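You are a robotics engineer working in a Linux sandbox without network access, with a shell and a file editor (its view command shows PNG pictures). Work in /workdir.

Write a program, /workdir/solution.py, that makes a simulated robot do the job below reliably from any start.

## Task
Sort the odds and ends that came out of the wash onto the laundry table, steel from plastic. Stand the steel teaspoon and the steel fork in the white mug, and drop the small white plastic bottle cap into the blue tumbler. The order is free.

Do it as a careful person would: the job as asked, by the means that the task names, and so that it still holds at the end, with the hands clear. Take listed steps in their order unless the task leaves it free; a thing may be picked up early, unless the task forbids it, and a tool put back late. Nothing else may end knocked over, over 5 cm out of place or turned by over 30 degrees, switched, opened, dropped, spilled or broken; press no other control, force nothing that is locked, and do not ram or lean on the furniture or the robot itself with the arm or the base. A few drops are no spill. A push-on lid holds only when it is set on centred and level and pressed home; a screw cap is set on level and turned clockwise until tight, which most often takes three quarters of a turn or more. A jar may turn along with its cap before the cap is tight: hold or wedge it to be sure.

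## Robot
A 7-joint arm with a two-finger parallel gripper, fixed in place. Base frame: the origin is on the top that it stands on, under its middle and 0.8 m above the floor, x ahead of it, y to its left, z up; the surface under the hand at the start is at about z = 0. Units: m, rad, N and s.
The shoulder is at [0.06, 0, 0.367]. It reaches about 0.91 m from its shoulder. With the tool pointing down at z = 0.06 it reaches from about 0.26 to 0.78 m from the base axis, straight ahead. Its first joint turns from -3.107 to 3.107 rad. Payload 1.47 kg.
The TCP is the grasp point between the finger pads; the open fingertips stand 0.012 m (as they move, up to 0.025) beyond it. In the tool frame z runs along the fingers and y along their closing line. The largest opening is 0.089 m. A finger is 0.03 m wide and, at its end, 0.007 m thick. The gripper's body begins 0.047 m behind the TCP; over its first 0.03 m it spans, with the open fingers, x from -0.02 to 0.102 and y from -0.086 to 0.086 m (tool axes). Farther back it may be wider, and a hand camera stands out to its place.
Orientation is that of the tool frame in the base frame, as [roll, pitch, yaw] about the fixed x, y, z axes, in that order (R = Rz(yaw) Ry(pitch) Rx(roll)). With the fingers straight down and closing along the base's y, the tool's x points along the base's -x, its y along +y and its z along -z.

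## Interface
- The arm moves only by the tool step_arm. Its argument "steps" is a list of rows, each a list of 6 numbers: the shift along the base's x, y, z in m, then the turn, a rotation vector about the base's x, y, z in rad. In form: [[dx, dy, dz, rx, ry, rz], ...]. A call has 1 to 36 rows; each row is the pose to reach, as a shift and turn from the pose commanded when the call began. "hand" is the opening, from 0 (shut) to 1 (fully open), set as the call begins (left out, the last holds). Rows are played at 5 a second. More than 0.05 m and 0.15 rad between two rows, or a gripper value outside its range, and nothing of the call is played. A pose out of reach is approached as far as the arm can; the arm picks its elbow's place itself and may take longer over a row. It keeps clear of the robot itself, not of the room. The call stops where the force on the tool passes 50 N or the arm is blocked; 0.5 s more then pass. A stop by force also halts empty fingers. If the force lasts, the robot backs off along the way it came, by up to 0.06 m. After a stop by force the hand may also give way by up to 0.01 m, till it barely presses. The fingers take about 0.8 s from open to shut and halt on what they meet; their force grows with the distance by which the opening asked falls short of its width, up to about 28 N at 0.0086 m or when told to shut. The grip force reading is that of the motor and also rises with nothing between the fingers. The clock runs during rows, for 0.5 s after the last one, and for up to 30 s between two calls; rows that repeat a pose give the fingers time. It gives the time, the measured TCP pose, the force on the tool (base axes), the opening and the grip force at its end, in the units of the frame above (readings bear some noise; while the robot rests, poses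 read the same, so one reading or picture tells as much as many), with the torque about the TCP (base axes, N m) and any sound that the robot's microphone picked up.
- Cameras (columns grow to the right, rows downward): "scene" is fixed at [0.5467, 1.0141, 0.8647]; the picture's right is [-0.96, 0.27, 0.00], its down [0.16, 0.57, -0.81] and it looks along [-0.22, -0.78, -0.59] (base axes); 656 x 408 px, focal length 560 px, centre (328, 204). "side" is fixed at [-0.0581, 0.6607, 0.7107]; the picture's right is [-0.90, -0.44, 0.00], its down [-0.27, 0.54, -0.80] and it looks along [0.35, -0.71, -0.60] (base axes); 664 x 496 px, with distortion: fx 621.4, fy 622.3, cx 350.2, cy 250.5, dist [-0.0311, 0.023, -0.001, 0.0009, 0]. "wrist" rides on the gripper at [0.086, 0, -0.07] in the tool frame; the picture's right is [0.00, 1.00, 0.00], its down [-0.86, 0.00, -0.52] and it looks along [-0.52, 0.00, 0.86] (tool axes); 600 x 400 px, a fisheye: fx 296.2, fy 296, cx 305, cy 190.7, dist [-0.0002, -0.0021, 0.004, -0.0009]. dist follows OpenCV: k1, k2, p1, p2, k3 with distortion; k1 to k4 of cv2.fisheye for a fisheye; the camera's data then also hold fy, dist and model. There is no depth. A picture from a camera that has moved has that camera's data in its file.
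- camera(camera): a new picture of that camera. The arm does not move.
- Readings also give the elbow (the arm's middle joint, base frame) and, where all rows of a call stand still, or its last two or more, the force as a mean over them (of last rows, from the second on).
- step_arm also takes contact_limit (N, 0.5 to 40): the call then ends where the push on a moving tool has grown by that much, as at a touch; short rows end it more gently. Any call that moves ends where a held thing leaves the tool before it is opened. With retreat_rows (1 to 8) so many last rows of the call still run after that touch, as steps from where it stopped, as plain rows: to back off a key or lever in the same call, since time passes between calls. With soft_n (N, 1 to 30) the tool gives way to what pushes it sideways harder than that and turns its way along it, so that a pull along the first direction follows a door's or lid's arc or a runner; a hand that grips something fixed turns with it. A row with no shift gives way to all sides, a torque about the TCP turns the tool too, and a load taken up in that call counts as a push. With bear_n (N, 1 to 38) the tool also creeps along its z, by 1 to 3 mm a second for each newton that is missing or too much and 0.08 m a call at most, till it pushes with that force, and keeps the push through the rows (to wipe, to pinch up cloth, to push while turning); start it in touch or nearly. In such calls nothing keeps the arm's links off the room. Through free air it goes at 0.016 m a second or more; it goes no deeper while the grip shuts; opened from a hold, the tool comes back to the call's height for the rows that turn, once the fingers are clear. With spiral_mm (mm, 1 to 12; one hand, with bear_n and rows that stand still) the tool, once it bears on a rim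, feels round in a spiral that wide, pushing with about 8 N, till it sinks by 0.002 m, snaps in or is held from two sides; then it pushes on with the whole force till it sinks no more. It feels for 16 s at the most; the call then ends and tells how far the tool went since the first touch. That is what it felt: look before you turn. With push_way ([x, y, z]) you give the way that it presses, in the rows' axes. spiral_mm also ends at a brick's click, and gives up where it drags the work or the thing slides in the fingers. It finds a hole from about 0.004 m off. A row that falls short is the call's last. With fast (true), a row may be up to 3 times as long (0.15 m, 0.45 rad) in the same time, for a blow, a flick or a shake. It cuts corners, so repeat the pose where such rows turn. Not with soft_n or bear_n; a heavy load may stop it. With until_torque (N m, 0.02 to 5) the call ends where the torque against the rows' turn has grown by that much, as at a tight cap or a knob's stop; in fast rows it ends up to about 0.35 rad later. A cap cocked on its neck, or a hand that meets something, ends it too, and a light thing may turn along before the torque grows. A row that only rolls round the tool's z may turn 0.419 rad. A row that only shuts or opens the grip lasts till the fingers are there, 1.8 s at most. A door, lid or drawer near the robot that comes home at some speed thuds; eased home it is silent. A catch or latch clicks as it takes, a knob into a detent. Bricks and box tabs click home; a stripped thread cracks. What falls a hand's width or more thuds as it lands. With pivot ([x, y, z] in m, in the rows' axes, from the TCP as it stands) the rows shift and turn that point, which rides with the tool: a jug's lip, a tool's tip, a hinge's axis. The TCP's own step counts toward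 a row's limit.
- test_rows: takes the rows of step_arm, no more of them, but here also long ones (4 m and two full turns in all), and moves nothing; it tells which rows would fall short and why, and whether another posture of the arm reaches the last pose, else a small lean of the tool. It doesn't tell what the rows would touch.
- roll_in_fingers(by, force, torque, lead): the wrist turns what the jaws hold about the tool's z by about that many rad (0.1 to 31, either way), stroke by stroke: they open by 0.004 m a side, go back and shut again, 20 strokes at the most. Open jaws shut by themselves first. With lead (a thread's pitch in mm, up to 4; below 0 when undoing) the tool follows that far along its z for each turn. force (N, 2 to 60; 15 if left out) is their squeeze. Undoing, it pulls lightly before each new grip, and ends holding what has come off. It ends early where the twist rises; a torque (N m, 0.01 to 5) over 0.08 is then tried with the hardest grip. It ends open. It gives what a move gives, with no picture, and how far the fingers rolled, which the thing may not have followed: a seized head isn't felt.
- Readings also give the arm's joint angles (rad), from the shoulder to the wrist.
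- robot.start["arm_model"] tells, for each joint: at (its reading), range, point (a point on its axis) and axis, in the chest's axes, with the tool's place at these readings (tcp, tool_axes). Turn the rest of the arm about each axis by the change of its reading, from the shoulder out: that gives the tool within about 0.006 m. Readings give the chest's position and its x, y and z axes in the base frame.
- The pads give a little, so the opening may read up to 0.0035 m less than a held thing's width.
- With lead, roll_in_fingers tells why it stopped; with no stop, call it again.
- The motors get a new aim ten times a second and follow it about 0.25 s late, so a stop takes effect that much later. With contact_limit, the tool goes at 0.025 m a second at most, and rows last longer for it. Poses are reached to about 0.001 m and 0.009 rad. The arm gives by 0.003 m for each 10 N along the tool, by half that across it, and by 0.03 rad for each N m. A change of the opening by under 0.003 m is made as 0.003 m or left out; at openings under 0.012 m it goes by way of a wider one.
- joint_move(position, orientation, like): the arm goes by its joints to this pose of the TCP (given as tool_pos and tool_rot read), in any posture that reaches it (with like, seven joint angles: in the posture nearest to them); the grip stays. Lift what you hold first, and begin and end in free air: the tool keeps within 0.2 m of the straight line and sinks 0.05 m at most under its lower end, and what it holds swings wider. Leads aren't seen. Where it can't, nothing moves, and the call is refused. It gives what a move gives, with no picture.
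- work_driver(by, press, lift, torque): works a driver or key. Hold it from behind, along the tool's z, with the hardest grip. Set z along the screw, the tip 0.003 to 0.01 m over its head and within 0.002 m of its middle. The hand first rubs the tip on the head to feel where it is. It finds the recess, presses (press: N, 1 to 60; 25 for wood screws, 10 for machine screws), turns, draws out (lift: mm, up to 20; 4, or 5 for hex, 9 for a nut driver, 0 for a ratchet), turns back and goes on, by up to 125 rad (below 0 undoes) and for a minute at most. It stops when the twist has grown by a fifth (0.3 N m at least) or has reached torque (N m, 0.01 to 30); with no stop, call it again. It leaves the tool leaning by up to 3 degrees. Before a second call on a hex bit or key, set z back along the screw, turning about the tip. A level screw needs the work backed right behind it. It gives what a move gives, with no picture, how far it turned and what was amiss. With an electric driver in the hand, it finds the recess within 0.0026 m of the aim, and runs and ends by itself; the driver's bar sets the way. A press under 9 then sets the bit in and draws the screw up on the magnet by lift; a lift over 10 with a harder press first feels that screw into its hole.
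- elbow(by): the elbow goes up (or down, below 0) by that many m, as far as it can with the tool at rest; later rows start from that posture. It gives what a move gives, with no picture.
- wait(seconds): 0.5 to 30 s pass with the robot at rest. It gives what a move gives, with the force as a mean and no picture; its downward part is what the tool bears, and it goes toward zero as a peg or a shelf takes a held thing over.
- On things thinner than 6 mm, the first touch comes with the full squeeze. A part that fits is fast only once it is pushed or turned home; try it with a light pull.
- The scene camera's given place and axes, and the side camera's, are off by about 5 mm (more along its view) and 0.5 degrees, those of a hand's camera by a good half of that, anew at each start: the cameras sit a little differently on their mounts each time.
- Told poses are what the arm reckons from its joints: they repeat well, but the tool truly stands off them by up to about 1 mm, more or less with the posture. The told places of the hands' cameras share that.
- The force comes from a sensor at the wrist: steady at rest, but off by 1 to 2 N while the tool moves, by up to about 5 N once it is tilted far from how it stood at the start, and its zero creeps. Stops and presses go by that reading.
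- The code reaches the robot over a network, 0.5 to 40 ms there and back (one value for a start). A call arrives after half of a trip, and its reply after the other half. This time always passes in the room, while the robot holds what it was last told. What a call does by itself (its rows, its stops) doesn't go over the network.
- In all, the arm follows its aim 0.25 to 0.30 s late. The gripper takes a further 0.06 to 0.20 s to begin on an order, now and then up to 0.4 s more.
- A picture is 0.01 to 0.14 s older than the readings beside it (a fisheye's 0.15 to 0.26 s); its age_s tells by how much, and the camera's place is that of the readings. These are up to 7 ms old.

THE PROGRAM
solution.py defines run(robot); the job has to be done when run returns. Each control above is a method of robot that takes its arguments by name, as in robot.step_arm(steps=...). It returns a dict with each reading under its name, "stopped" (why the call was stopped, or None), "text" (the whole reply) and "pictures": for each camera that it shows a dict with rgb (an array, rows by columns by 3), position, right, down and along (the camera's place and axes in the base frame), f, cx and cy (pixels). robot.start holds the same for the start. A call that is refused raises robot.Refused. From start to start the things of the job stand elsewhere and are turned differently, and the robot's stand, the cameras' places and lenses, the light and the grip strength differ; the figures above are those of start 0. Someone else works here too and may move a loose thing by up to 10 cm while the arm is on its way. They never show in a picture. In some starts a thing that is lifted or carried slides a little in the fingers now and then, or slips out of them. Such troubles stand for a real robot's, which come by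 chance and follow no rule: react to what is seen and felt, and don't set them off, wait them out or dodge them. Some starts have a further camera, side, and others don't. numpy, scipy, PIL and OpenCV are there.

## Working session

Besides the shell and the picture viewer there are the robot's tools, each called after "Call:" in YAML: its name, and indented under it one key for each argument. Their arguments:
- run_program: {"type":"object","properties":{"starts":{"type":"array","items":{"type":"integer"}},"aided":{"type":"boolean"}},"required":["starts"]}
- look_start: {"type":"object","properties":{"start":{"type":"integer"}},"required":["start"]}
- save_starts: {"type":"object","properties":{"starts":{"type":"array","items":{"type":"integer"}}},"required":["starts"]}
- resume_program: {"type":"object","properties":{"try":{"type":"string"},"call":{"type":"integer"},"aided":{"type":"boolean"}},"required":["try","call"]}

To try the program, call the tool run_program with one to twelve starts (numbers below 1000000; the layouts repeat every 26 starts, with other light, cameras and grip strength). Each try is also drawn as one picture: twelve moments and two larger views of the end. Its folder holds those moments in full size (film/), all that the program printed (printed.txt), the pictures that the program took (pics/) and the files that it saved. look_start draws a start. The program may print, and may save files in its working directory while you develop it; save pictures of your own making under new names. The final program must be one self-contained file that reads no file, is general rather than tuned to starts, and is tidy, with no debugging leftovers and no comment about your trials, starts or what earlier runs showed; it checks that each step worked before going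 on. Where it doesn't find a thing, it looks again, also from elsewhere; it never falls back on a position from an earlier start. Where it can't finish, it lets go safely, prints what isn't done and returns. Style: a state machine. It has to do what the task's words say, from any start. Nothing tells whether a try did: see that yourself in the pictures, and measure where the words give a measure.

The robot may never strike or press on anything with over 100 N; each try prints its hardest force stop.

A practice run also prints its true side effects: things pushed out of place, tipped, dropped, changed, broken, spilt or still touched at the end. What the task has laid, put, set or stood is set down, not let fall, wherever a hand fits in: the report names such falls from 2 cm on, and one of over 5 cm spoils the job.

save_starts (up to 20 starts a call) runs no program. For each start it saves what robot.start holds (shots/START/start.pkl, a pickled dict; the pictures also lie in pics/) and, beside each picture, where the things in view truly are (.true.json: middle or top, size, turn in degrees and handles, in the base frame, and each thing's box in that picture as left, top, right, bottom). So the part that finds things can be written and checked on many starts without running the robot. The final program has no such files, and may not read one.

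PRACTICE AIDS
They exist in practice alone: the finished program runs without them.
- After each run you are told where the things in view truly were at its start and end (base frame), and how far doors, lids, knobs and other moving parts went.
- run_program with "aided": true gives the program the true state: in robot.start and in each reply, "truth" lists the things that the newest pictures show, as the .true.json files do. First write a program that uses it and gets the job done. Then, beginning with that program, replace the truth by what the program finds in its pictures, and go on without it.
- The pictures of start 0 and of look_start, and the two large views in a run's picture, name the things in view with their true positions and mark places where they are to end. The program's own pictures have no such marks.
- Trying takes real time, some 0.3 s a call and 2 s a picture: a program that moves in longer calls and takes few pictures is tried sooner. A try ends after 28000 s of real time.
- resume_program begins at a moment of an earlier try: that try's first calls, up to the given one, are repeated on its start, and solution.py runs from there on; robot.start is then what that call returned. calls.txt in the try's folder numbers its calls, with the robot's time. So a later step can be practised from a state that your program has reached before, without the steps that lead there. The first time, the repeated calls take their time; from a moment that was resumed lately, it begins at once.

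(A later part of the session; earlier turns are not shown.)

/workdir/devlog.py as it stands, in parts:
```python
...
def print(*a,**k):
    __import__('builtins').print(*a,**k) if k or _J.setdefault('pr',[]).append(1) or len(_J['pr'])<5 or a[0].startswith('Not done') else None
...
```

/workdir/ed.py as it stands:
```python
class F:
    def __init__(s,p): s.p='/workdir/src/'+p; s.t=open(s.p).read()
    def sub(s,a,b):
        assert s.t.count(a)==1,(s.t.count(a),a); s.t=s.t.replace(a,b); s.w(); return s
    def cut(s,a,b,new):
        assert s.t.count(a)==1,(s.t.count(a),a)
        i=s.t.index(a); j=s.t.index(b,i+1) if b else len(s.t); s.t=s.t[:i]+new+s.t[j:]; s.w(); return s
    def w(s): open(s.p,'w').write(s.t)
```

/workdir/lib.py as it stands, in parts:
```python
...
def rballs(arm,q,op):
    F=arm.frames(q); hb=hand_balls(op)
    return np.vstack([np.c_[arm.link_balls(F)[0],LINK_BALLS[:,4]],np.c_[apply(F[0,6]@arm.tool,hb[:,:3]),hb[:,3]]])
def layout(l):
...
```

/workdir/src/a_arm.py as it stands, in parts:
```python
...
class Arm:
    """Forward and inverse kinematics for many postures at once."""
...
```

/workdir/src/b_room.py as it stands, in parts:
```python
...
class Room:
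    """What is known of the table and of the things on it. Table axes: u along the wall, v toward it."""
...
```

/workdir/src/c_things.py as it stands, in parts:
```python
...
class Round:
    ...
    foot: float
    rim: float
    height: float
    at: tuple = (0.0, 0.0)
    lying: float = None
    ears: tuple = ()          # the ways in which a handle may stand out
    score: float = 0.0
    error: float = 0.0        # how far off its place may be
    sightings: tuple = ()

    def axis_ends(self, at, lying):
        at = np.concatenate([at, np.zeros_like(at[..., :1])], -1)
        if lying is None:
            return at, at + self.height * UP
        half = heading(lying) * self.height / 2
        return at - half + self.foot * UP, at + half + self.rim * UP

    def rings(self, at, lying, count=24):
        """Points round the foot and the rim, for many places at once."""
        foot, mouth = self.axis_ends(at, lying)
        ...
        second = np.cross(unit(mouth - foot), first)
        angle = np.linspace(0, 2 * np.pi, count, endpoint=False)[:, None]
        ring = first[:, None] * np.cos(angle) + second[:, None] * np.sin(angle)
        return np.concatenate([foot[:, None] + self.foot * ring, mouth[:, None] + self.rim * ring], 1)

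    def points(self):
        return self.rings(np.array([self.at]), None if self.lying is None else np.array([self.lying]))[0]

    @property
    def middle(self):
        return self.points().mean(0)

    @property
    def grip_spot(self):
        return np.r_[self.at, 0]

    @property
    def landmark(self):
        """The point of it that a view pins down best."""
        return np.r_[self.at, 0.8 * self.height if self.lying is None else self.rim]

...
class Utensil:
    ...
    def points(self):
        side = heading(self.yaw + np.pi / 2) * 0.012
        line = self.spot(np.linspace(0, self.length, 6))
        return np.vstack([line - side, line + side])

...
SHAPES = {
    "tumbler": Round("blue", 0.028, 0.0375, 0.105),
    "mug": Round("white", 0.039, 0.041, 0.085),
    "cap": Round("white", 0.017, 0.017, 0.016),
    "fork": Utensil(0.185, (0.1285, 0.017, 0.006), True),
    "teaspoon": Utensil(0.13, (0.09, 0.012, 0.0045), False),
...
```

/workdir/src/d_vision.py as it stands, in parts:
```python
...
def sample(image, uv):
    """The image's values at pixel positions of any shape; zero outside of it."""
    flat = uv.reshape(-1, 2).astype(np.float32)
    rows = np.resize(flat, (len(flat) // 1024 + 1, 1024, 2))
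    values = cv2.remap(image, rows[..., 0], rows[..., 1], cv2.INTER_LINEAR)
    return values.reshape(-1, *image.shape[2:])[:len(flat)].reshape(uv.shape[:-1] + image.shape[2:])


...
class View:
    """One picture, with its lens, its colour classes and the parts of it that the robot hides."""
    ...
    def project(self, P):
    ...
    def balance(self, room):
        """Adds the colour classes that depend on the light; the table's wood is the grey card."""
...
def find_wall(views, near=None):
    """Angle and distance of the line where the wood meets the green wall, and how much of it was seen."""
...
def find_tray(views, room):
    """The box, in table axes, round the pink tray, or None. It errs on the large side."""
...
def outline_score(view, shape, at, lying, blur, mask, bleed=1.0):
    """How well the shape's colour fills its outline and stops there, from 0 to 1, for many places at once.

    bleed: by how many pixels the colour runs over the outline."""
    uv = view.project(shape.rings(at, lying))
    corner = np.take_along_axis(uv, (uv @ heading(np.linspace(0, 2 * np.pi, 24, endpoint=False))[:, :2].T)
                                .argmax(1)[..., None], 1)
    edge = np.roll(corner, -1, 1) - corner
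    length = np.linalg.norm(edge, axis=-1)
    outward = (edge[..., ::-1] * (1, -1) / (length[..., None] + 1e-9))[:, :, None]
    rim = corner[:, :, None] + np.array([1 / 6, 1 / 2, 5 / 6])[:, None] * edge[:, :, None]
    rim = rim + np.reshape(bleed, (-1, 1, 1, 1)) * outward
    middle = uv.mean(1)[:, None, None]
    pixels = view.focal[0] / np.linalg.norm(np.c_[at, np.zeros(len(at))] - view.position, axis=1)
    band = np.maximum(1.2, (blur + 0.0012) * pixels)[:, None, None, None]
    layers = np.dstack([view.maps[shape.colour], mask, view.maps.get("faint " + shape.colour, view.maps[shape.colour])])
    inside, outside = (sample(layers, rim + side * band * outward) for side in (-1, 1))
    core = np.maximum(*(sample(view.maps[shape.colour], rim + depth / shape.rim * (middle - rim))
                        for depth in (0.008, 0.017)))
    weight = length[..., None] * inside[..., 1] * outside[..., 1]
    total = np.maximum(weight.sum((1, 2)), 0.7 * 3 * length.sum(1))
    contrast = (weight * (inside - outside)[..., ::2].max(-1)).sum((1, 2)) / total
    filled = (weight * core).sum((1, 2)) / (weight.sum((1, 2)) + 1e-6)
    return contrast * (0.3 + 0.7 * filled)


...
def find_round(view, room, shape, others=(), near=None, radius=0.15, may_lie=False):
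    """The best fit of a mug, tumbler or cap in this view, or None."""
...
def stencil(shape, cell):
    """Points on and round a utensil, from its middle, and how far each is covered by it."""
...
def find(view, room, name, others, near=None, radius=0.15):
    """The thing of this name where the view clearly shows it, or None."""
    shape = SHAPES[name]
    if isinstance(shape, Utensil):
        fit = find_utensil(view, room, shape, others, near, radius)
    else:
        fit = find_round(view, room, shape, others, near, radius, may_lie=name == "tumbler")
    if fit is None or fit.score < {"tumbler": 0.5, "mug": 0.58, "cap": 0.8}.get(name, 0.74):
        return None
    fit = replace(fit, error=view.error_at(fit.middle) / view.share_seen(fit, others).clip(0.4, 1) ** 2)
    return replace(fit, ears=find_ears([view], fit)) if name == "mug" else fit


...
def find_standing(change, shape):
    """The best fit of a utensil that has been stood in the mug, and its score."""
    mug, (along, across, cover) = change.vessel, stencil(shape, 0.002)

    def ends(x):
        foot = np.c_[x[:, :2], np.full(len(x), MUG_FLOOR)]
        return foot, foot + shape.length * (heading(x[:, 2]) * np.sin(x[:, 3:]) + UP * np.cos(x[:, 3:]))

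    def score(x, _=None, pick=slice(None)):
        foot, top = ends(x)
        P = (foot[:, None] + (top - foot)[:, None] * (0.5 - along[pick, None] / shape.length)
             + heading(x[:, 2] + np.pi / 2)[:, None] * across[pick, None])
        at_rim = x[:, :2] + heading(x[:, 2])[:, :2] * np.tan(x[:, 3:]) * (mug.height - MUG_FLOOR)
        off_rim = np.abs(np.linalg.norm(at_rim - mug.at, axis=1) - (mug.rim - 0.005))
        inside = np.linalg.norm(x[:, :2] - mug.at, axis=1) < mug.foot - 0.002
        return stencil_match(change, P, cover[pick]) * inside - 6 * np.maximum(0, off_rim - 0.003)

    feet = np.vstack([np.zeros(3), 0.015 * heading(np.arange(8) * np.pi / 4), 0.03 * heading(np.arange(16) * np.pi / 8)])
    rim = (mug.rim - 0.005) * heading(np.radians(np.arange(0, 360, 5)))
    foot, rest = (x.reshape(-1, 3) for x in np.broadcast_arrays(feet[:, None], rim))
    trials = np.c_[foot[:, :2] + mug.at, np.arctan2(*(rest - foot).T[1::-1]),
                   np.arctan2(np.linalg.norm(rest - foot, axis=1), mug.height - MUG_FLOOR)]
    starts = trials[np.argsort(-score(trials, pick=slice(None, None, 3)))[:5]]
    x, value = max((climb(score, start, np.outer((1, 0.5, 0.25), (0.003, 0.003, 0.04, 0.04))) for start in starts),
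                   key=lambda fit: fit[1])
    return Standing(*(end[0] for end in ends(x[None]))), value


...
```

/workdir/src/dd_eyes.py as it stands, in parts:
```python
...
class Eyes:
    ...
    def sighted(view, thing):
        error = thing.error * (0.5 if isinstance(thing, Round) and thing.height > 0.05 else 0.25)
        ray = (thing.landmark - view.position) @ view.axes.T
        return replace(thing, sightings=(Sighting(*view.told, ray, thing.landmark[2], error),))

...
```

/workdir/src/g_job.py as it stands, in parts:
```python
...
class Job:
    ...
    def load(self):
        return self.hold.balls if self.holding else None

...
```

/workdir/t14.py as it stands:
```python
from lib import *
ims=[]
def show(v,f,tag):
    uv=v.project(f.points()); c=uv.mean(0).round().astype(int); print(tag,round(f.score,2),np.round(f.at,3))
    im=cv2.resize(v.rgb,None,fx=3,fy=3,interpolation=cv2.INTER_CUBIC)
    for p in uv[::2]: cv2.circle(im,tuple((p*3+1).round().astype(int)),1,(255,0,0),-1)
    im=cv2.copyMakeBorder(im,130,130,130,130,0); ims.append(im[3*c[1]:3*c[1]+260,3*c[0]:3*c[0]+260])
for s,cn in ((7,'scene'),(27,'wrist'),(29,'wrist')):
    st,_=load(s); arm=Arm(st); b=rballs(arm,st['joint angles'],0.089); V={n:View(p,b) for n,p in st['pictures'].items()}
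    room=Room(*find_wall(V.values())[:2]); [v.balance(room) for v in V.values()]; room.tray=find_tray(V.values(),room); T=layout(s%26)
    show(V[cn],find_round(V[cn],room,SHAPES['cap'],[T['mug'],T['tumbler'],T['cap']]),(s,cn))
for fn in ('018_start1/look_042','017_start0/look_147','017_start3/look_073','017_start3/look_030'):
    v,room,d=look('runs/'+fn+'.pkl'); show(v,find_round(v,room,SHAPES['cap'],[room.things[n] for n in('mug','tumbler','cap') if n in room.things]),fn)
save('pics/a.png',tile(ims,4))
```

View /workdir/pics/a.png

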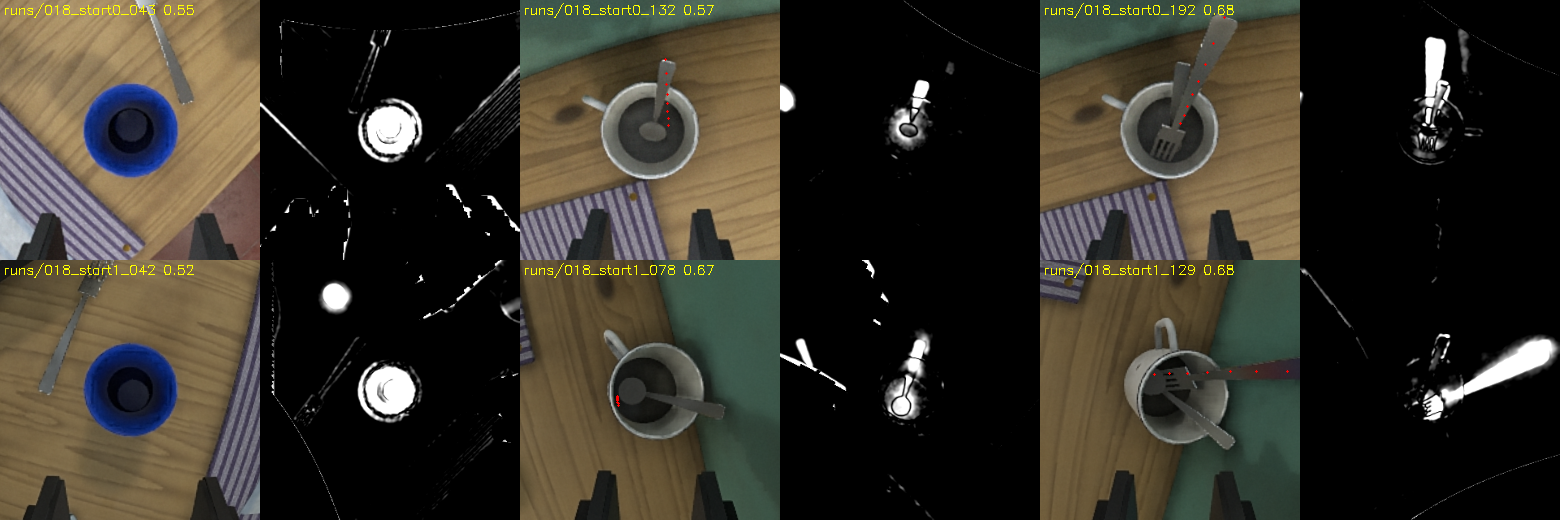

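```bash
cd /workdir; export OMP_NUM_THREADS=1; python - <<'E'
from ed import F
f=F('d_vision.py')
f.sub('''    mug, (along, across, cover) = change.vessel, stencil(shape, 0.002)
''','''    mug, points = change.vessel, np.array(stencil(shape, 0.002))
    along, across, cover = points[:, points[0] < shape.length / 2 - 0.065]      # the head is too deep in the dark
''')
f.sub('inside = np.linalg.norm(x[:, :2] - mug.at, axis=1) < mug.foot - 0.002','inside = (np.linalg.norm(x[:, :2] - mug.at, axis=1) < mug.foot - 0.002) & (x[:, 3] > 0.2)')
f.sub('''    if fit is None or fit.score <''','''    if fit is None or (name == "cap" and on_ear(view, fit, others)) or fit.score <''') if 0 else None
E
python t15.py 018_start0 018_start1; python - <<'E'
from lib import *
st,_=load(7); arm=Arm(st); b=rballs(arm,st['joint angles'],0.089); V={n:View(p,b) for n,p in st['pictures'].items()}
room=Room(*find_wall(V.values())[:2]); [v.balance(room) for v in V.values()]; room.tray=find_tray(V.values(),room); T=layout(7)
v=V['scene']; f=find_round(v,room,SHAPES['cap'],[T['mug'],T['tumbler'],T['cap']]); c=v.project(f.middle).round().astype(int); print(c,f.score,T['cap'].at)
print((v.maps['white'][c[1]-10:c[1]+11:2,c[0]-10:c[0]+11:2]*9).round().astype(int))
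E
```

```text
dir/runs/018_start0/look_043.pkl floor 0.55 [0.294, 0.261, 0.012]
dir/runs/018_start0/look_132.pkl teaspoon 0.82 lean 22 (28, array([ 2.152, -6.82 ,  3.179]))
dir/runs/018_start0/look_192.pkl fork 0.82 lean 18 (38, array([  0.368, -14.524,  15.752]))
dir/runs/018_start1/look_042.pkl floor 0.52 [0.312, 0.138, 0.012]
dir/runs/018_start1/look_078.pkl teaspoon 0.70 lean 37 (36, array([ 0.316, -3.531, -0.376]))
dir/runs/018_start1/look_129.pkl fork 0.78 lean 18 (23, array([2.182, 0.703, 4.117]))
[252 336] 0.8938452617910652 (0.279, -0.143)
[[9 9 9 9 9 9 9 9 5 0 0]
 [9 9 9 9 9 9 9 9 9 9 0]
 [9 9 9 9 9 9 9 9 9 9 5]
 [9 9 6 3 3 2 4 9 9 9 9]
 [9 8 0 0 0 0 0 4 9 9 9]
 [9 9 0 0 0 0 0 3 9 9 9]
 [9 9 1 0 0 0 0 4 9 9 9]
 [9 9 1 0 0 1 4 9 9 9 9]
 [9 9 4 3 9 9 9 9 9 9 6]
 [9 9 9 9 9 9 9 9 9 7 0]
 [9 9 9 9 9 9 9 7 3 0 0]]
```

```bash
cd /workdir; export OMP_NUM_THREADS=1; python - <<'E'
from ed import F
f=F('c_things.py')
f.sub('''    def axis_ends(self, at, lying):''','''    @property
    def is_vessel(self):
        return self.height > 0.05

    def axis_ends(self, at, lying):''')
f.sub('''    sightings: tuple = ()

    def width(''','''    sightings: tuple = ()
    is_vessel = False

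    def width(''')
f=F('d_vision.py')
f.sub('''    core = np.maximum(*(sample(view.maps[shape.colour], rim + depth / shape.rim * (middle - rim))
                        for depth in (0.008, 0.017)))''','''    core = np.max([sample(view.maps[shape.colour], rim + share * (middle - rim))
                   for share in ((0.2, 0.5) if shape.is_vessel else (0.7,))], 0)''')
F('dd_eyes.py').sub('(0.5 if isinstance(thing, Round) and thing.height > 0.05 else 0.25)','(0.5 if thing.is_vessel else 0.25)')
E
python t14.py | head -4; python build.py devlog.py
```

```text
(7, 'scene') 0.43 [-0.061 -0.295]
(27, 'wrist') 0.48 [ 0.404 -0.018]
(29, 'wrist') 0.71 [0.251 0.318]
018_start1/look_042 0.36 [0.776 0.39 ]
```

Call:
run_program:
  starts: [2,3,4,5,6,7]
  aided: true

```text
start 2: the program ran to its end; ended at 202 s after 129 calls; force stops 0; side effects: none; picture: runs/019_start2/film.png
truly, at the start (base frame, m): teaspoon middle [0.323, -0.124, 0.002], turned -164.0 degrees; fork middle [0.248, 0.006, 0.002], turned -109.0 degrees; bottle cap middle [0.394, -0.197, 0.008], turned -80.0 degrees; plastic tumbler middle [0.174, 0.118, 0.053], turned -119.0 degrees; peg jaw middle [0.121, -0.187, 0.009], turned to -0.0 degrees (shut 0.0, open 18.0); clothes peg middle [0.128, -0.193, 0.009], turned -132.0 degrees; clothes peg middle [0.143, -0.208, 0.009], turned 48.0 degrees; peg jaw middle [0.15, -0.214, 0.009], turned to -0.0 degrees (shut 0.0, open 18.0); clothes peg middle [0.165, -0.23, 0.009], turned 48.0 degrees; enamel mug middle [0.411, 0.05, 0.043], turned 145.0 degrees; peg jaw middle [0.171, -0.236, 0.009], turned to -0.0 degrees (shut 0.0, open 18.0); peg jaw middle [0.187, -0.253, 0.009], turned to -0.0 degrees (shut 0.0, open 18.0); clothes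 peg middle [0.062, -0.245, 0.009], turned 46.0 degrees; clothes peg middle [0.194, -0.258, 0.009], turned -131.0 degrees; peg jaw middle [0.069, -0.251, 0.009], turned to -0.0 degrees (shut 0.0, open 18.0); clothes peg middle [0.084, -0.267, 0.009], turned 46.0 degrees
truly, at the end (base frame, m): teaspoon middle [0.432, 0.031, 0.058], turned 120.0 degrees; mug top [0.424, 0.041, 0.004], turned 145.0 degrees; fork middle [0.436, 0.02, 0.078], turned 122.0 degrees; bottle cap middle [0.17, 0.122, 0.012], turned -103.0 degrees; plastic tumbler middle [0.174, 0.118, 0.053], turned -119.0 degrees; enamel mug middle [0.412, 0.05, 0.043], turned 145.0 degrees; clothes peg middle [0.128, -0.193, 0.009], turned -132.0 degrees; clothes peg middle [0.143, -0.208, 0.009], turned 48.0 degrees; peg jaw middle [0.15, -0.214, 0.009], turned to -0.0 degrees (shut 0.0, open 18.0); peg jaw middle [0.121, -0.187, 0.009], turned to -0.0 degrees (shut 0.0, open 18.0); clothes peg middle [0.165, -0.23, 0.009], turned 48.0 degrees; peg jaw middle [0.171, -0.236, 0.009], turned to -0.0 degrees (shut 0.0, open 18.0); peg jaw middle [0.187, -0.253, 0.009], turned to -0.0 degrees (shut 0.0, open 18.0); clothes peg middle [0.194, -0.258, 0.009], turned -131.0 degrees; clothes peg middle [0.208, -0.274, 0.009], turned 49.0 degrees; peg jaw middle [0.215, -0.28, 0.009], turned to -0.0 degrees (shut 0.0, open 18.0)
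truly, parts that move: peg jaw turns from 0 (shut) to 18 (open) degrees: -0 at the start, -0 to -0 on the way, -0 at the end; peg jaw turns from 0 (shut) to 18 (open) degrees: -0 at the start, -0 to -0 on the way, -0 at the end; peg jaw turns from 0 (shut) to 18 (open) degrees: -0 at the start, -0 to -0 on the way, -0 at the end; peg jaw turns from 0 (shut) to 18 (open) degrees: -0 at the start, -0 to -0 on the way, -0 at the end; peg jaw turns from 0 (shut) to 18 (open) degrees: -0 at the start, -0 to -0 on the way, -0 at the end; peg jaw turns from 0 (shut) to 18 (open) degrees: -0 at the start, -0 to -0 on the way, -0 at the end; peg jaw turns from 0 (shut) to 18 (open) degrees: -0 at the start, -0 to -0 on the way, -0 at the end; peg jaw turns from 0 (shut) to 18 (open) degrees: -0 at the start, -0 to -0 on the way, -0 at the end
The cap is in the tumbler.
The teaspoon is in the mug.
The fork is in the mug.

start 3: the program ran to its end; ended at 254 s after 162 calls; force stops 0; side effects: tumbler was pushed out of place; picture: runs/019_start3/film.png
truly, at the start (base frame, m): teaspoon middle [0.225, 0.286, 0.002], turned 49.0 degrees; fork middle [0.328, 0.494, 0.002], turned -107.0 degrees; bottle cap middle [0.18, 0.115, 0.008], turned -172.0 degrees; plastic tumbler middle [0.059, 0.315, 0.032], turned 172.0 degrees; enamel mug middle [0.38, 0.3, 0.043], turned -92.0 degrees; pillowcase middle [0.088, 0.653, 0.009], its own corners [[0.229, 0.49, 0.009], [0.232, 0.788, 0.015], [-0.034, 0.805, 0.009], [-0.038, 0.506, 0.011]], 100% lying open
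truly, at the end (base frame, m): teaspoon middle [0.398, 0.309, 0.061], turned 150.0 degrees; fork middle [0.397, 0.294, 0.077], turned 131.0 degrees; bottle cap middle [0.056, 0.293, 0.012], turned -148.0 degrees; plastic tumbler middle [0.054, 0.286, 0.053], turned -79.0 degrees; enamel mug middle [0.38, 0.3, 0.043], turned -93.0 degrees; clothes peg middle [0.227, -0.046, 0.009], turned -87.0 degrees; peg jaw middle [0.218, -0.046, 0.009], turned to -0.0 degrees (shut 0.0, open 18.0); clothes peg middle [0.248, -0.046, 0.009], turned 93.0 degrees; peg jaw middle [0.257, -0.046, 0.009], turned to -0.0 degrees (shut 0.0, open 18.0); clothes peg middle [0.279, -0.046, 0.009], turned 93.0 degrees; peg jaw middle [0.288, -0.046, 0.009], turned to -0.0 degrees (shut 0.0, open 18.0); peg jaw middle [0.311, -0.046, 0.009], turned to -0.0 degrees (shut 0.0, open 18.0); clothes peg middle [0.32, -0.046, 0.009], turned -86.0 degrees; clothes peg middle [0.341, -0.046, 0.009], turned 94.0 degrees; peg jaw middle [0.35, -0.045, 0.009], turned to -0.0 degrees (shut 0.0, open 18.0); clothes peg middle [0.372, -0.046, 0.009], turned 87.0 degrees
truly, parts that move: peg jaw turns from 0 (shut) to 18 (open) degrees: -0 at the start, -0 to -0 on the way, -0 at the end; peg jaw turns from 0 (shut) to 18 (open) degrees: -0 at the start, -0 to -0 on the way, -0 at the end; peg jaw turns from 0 (shut) to 18 (open) degrees: -0 at the start, -0 to -0 on the way, -0 at the end; peg jaw turns from 0 (shut) to 18 (open) degrees: -0 at the start, -0 to -0 on the way, -0 at the end; peg jaw turns from 0 (shut) to 18 (open) degrees: -0 at the start, -0 to -0 on the way, -0 at the end; peg jaw turns from 0 (shut) to 18 (open) degrees: -0 at the start, -0 to -0 on the way, -0 at the end; peg jaw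 turns from 0 (shut) to 18 (open) degrees: -0 at the start, -0 to -0 on the way, -0 at the end; peg jaw turns from 0 (shut) to 18 (open) degrees: -0 at the start, -0 to -0 on the way, -0 at the end
The cap is in the tumbler.
The teaspoon is in the mug.
The fork is in the mug.

start 4: the program ran to its end; ended at 253 s after 159 calls; force stops 0; side effects: none; picture: runs/019_start4/film.png
truly, at the start (base frame, m): teaspoon middle [0.251, -0.016, 0.002], turned 49.0 degrees; fork middle [0.518, -0.023, 0.002], turned -128.0 degrees; bottle cap middle [0.293, -0.125, 0.008], turned -178.0 degrees; plastic tumbler middle [0.237, 0.129, 0.053], turned 101.0 degrees; pillowcase middle [0.524, 0.399, 0.009], its own corners [[0.508, 0.184, 0.009], [0.722, 0.393, 0.015], [0.545, 0.593, 0.009], [0.331, 0.385, 0.011]], 100% lying open; enamel mug middle [0.641, 0.104, 0.043], turned 46.0 degrees
truly, at the end (base frame, m): teaspoon middle [0.64, 0.079, 0.061], turned 120.0 degrees; fork middle [0.627, 0.066, 0.078], turned 94.0 degrees; bottle cap middle [0.237, 0.13, 0.012], turned -87.0 degrees; plastic tumbler middle [0.237, 0.129, 0.053], turned 101.0 degrees; enamel mug middle [0.641, 0.104, 0.043], turned 46.0 degrees
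truly, parts that move: peg jaw turns from 0 (shut) to 18 (open) degrees: -0 at the start, -0 to -0 on the way, -0 at the end; peg jaw turns from 0 (shut) to 18 (open) degrees: -0 at the start, -0 to -0 on the way, -0 at the end; peg jaw turns from 0 (shut) to 18 (open) degrees: -0 at the start, -0 to -0 on the way, -0 at the end; peg jaw turns from 0 (shut) to 18 (open) degrees: -0 at the start, -0 to -0 on the way, -0 at the end; peg jaw turns from 0 (shut) to 18 (open) degrees: -0 at the start, -0 to -0 on the way, -0 at the end; peg jaw turns from 0 (shut) to 18 (open) degrees: -0 at the start, -0 to -0 on the way, -0 at the end; peg jaw turns from 0 (shut) to 18 (open) degrees: -0 at the start, -0 to -0 on the way, -0 at the end; peg jaw turns from 0 (shut) to 18 (open) degrees: -0 at the start, -0 to -0 on the way, -0 at the end
The cap is in the tumbler.
The teaspoon is in the mug.
The fork is in the mug.

start 5: the program ran to its end; ended at 389 s after 254 calls; force stops 0; side effects: fork was dropped, not set down; teaspoon was dropped, not set down; picture: runs/019_start5/film.png
truly, at the start (base frame, m): teaspoon middle [0.107, -0.213, 0.002], turned -143.0 degrees; mug top [0.281, -0.376, 0.004], turned 96.0 degrees; fork middle [0.324, -0.213, 0.002], turned -125.0 degrees; bottle cap middle [0.229, -0.242, 0.008], turned 134.0 degrees; plastic tumbler middle [0.244, -0.003, 0.053], turned -97.0 degrees; laundry window casement middle [0.083, -0.549, 0.692], turned to 0.0 degrees (shut 0.0, open 70.0); peg jaw middle [-0.046, -0.35, 0.009], turned to -0.0 degrees (shut 0.0, open 18.0); clothes peg middle [-0.046, -0.372, 0.009], turned -3.0 degrees; clothes peg middle [-0.046, -0.341, 0.009], turned 4.0 degrees; peg jaw middle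 [-0.046, -0.381, 0.009], turned to -0.0 degrees (shut 0.0, open 18.0); clothes peg middle [-0.046, -0.32, 0.009], turned -176.0 degrees; peg jaw middle [-0.046, -0.404, 0.009], turned to -0.0 degrees (shut 0.0, open 18.0); peg jaw middle [-0.046, -0.311, 0.009], turned to -0.0 degrees (shut 0.0, open 18.0); clothes peg middle [-0.046, -0.413, 0.009], turned -177.0 degrees; peg jaw middle [-0.046, -0.288, 0.009], turned to -0.0 degrees (shut 0.0, open 18.0); clothes peg middle [-0.046, -0.279, 0.009], turned 3.0 degrees
truly, at the end (base frame, m): teaspoon middle [0.28, -0.397, 0.062], turned 94.0 degrees; mug top [0.281, -0.377, 0.004], turned 96.0 degrees; fork middle [0.261, -0.397, 0.078], turned 52.0 degrees; bottle cap middle [0.244, 0.0, 0.012], turned -137.0 degrees; plastic tumbler middle [0.243, -0.004, 0.053], turned -97.0 degrees; enamel mug middle [0.279, -0.362, 0.043], turned 96.0 degrees
truly, parts that move: laundry window casement turns from 0 (shut) to 70 (open) degrees: 0 at the start, 0 to 0 on the way, 0 at the end; peg jaw turns from 0 (shut) to 18 (open) degrees: -0 at the start, -0 to -0 on the way, -0 at the end; peg jaw turns from 0 (shut) to 18 (open) degrees: -0 at the start, -0 to -0 on the way, -0 at the end; peg jaw turns from 0 (shut) to 18 (open) degrees: -0 at the start, -0 to -0 on the way, -0 at the end; peg jaw turns from 0 (shut) to 18 (open) degrees: -0 at the start, -0 to -0 on the way, -0 at the end; peg jaw turns from 0 (shut) to 18 (open) degrees: -0 at the start, -0 to -0 on the way, -0 at the end; peg jaw turns from 0 (shut) to 18 (open) degrees: -0 at the start, -0 to -0 on the way, -0 at the end; peg jaw turns from 0 (shut) to 18 (open) degrees: -0 at the start, -0 to -0 on the way, -0 at the end
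teaspoon, carry: the arm did not arrive: the held thing left the tool; the commanded pose is now the measured one
teaspoon, verify: it is not to be seen in the mug
fork, grasp: the hand did not arrive: stopped in row 9: the held thing left the tool; the commanded pose is now the measured one
fork, grasp: the hand did not arrive: stopped in row 5: the held thing left the tool; the commanded pose is now the measured one

start 6: the program ran to its end; ended at 247 s after 188 calls; force stops 0; side effects: none; picture: runs/019_start6/film.png
truly, at the start (base frame, m): teaspoon middle [0.178, -0.282, 0.002], turned 66.0 degrees; mug top [0.304, -0.374, 0.004], turned 59.0 degrees; fork middle [0.253, -0.163, 0.002], turned 171.0 degrees; bottle cap middle [0.089, -0.194, 0.008], turned 110.0 degrees; plastic tumbler middle [0.208, -0.039, 0.053], turned 18.0 degrees; enamel mug middle [0.312, -0.361, 0.043], turned 59.0 degrees; laundry window casement middle [0.083, -0.549, 0.692], turned to 0.0 degrees (shut 0.0, open 70.0)
truly, at the end (base frame, m): teaspoon middle [0.29, -0.387, 0.06], turned 20.0 degrees; mug top [0.304, -0.374, 0.004], turned 59.0 degrees; fork middle [0.288, -0.394, 0.078], turned 50.0 degrees; bottle cap middle [0.205, -0.04, 0.012], turned -90.0 degrees; plastic tumbler middle [0.209, -0.038, 0.053], turned 18.0 degrees; enamel mug middle [0.311, -0.361, 0.043], turned 59.0 degrees
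truly, parts that move: laundry window casement turns from 0 (shut) to 70 (open) degrees: 0 at the start, 0 to 0 on the way, 0 at the end; peg jaw turns from 0 (shut) to 18 (open) degrees: -0 at the start, -0 to -0 on the way, -0 at the end; peg jaw turns from 0 (shut) to 18 (open) degrees: -0 at the start, -0 to -0 on the way, -0 at the end; peg jaw turns from 0 (shut) to 18 (open) degrees: -0 at the start, -0 to -0 on the way, -0 at the end; peg jaw turns from 0 (shut) to 18 (open) degrees: -0 at the start, -0 to -0 on the way, -0 at the end; peg jaw turns from 0 (shut) to 18 (open) degrees: -0 at the start, -0 to -0 on the way, -0 at the end; peg jaw turns from 0 (shut) to 18 (open) degrees: -0 at the start, -0 to -0 on the way, -0 at the end; peg jaw turns from 0 (shut) to 18 (open) degrees: -0 at the start, -0 to -0 on the way, -0 at the end
cap, deliver: the hand did not arrive: out of reach
The cap is in the tumbler.
The teaspoon is in the mug.
The fork is in the mug.

start 7: the program ran to its end; ended at 312 s after 190 calls; force stops 0; side effects: none; picture: runs/019_start7/film.png
truly, at the start (base frame, m): teaspoon middle [0.213, -0.035, 0.002], turned -24.0 degrees; mug top [0.618, 0.092, 0.004], turned 137.0 degrees; fork middle [0.192, 0.203, 0.002], turned 51.0 degrees; bottle cap middle [0.279, -0.143, 0.008], turned 113.0 degrees; plastic tumbler middle [0.346, 0.022, 0.053], turned -145.0 degrees; pillowcase middle [0.524, 0.399, 0.009], its own corners [[0.508, 0.184, 0.009], [0.722, 0.393, 0.015], [0.545, 0.593, 0.009], [0.331, 0.385, 0.011]], 100% lying open
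truly, at the end (base frame, m): teaspoon middle [0.627, 0.079, 0.058], turned 98.0 degrees; mug top [0.618, 0.092, 0.004], turned 137.0 degrees; fork middle [0.628, 0.071, 0.079], turned 115.0 degrees; bottle cap middle [0.344, 0.015, 0.012], turned 153.0 degrees; plastic tumbler middle [0.346, 0.022, 0.053], turned -145.0 degrees; enamel mug middle [0.607, 0.102, 0.043], turned 137.0 degrees; peg jaw middle [0.121, -0.187, 0.009], turned to -0.0 degrees (shut 0.0, open 18.0)
truly, parts that move: peg jaw turns from 0 (shut) to 18 (open) degrees: -0 at the start, -0 to -0 on the way, -0 at the end; peg jaw turns from 0 (shut) to 18 (open) degrees: -0 at the start, -0 to -0 on the way, -0 at the end; peg jaw turns from 0 (shut) to 18 (open) degrees: -0 at the start, -0 to -0 on the way, -0 at the end; peg jaw turns from 0 (shut) to 18 (open) degrees: -0 at the start, -0 to -0 on the way, -0 at the end; peg jaw turns from 0 (shut) to 18 (open) degrees: -0 at the start, -0 to -0 on the way, -0 at the end; peg jaw turns from 0 (shut) to 18 (open) degrees: -0 at the start, -0 to -0 on the way, -0 at the end; peg jaw turns from 0 (shut) to 18 (open) degrees: -0 at the start, -0 to -0 on the way, -0 at the end; peg jaw turns from 0 (shut) to 18 (open) degrees: -0 at the start, -0 to -0 on the way, -0 at the end
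The cap is in the tumbler.
The teaspoon is in the mug.
The fork is in the mug.
```

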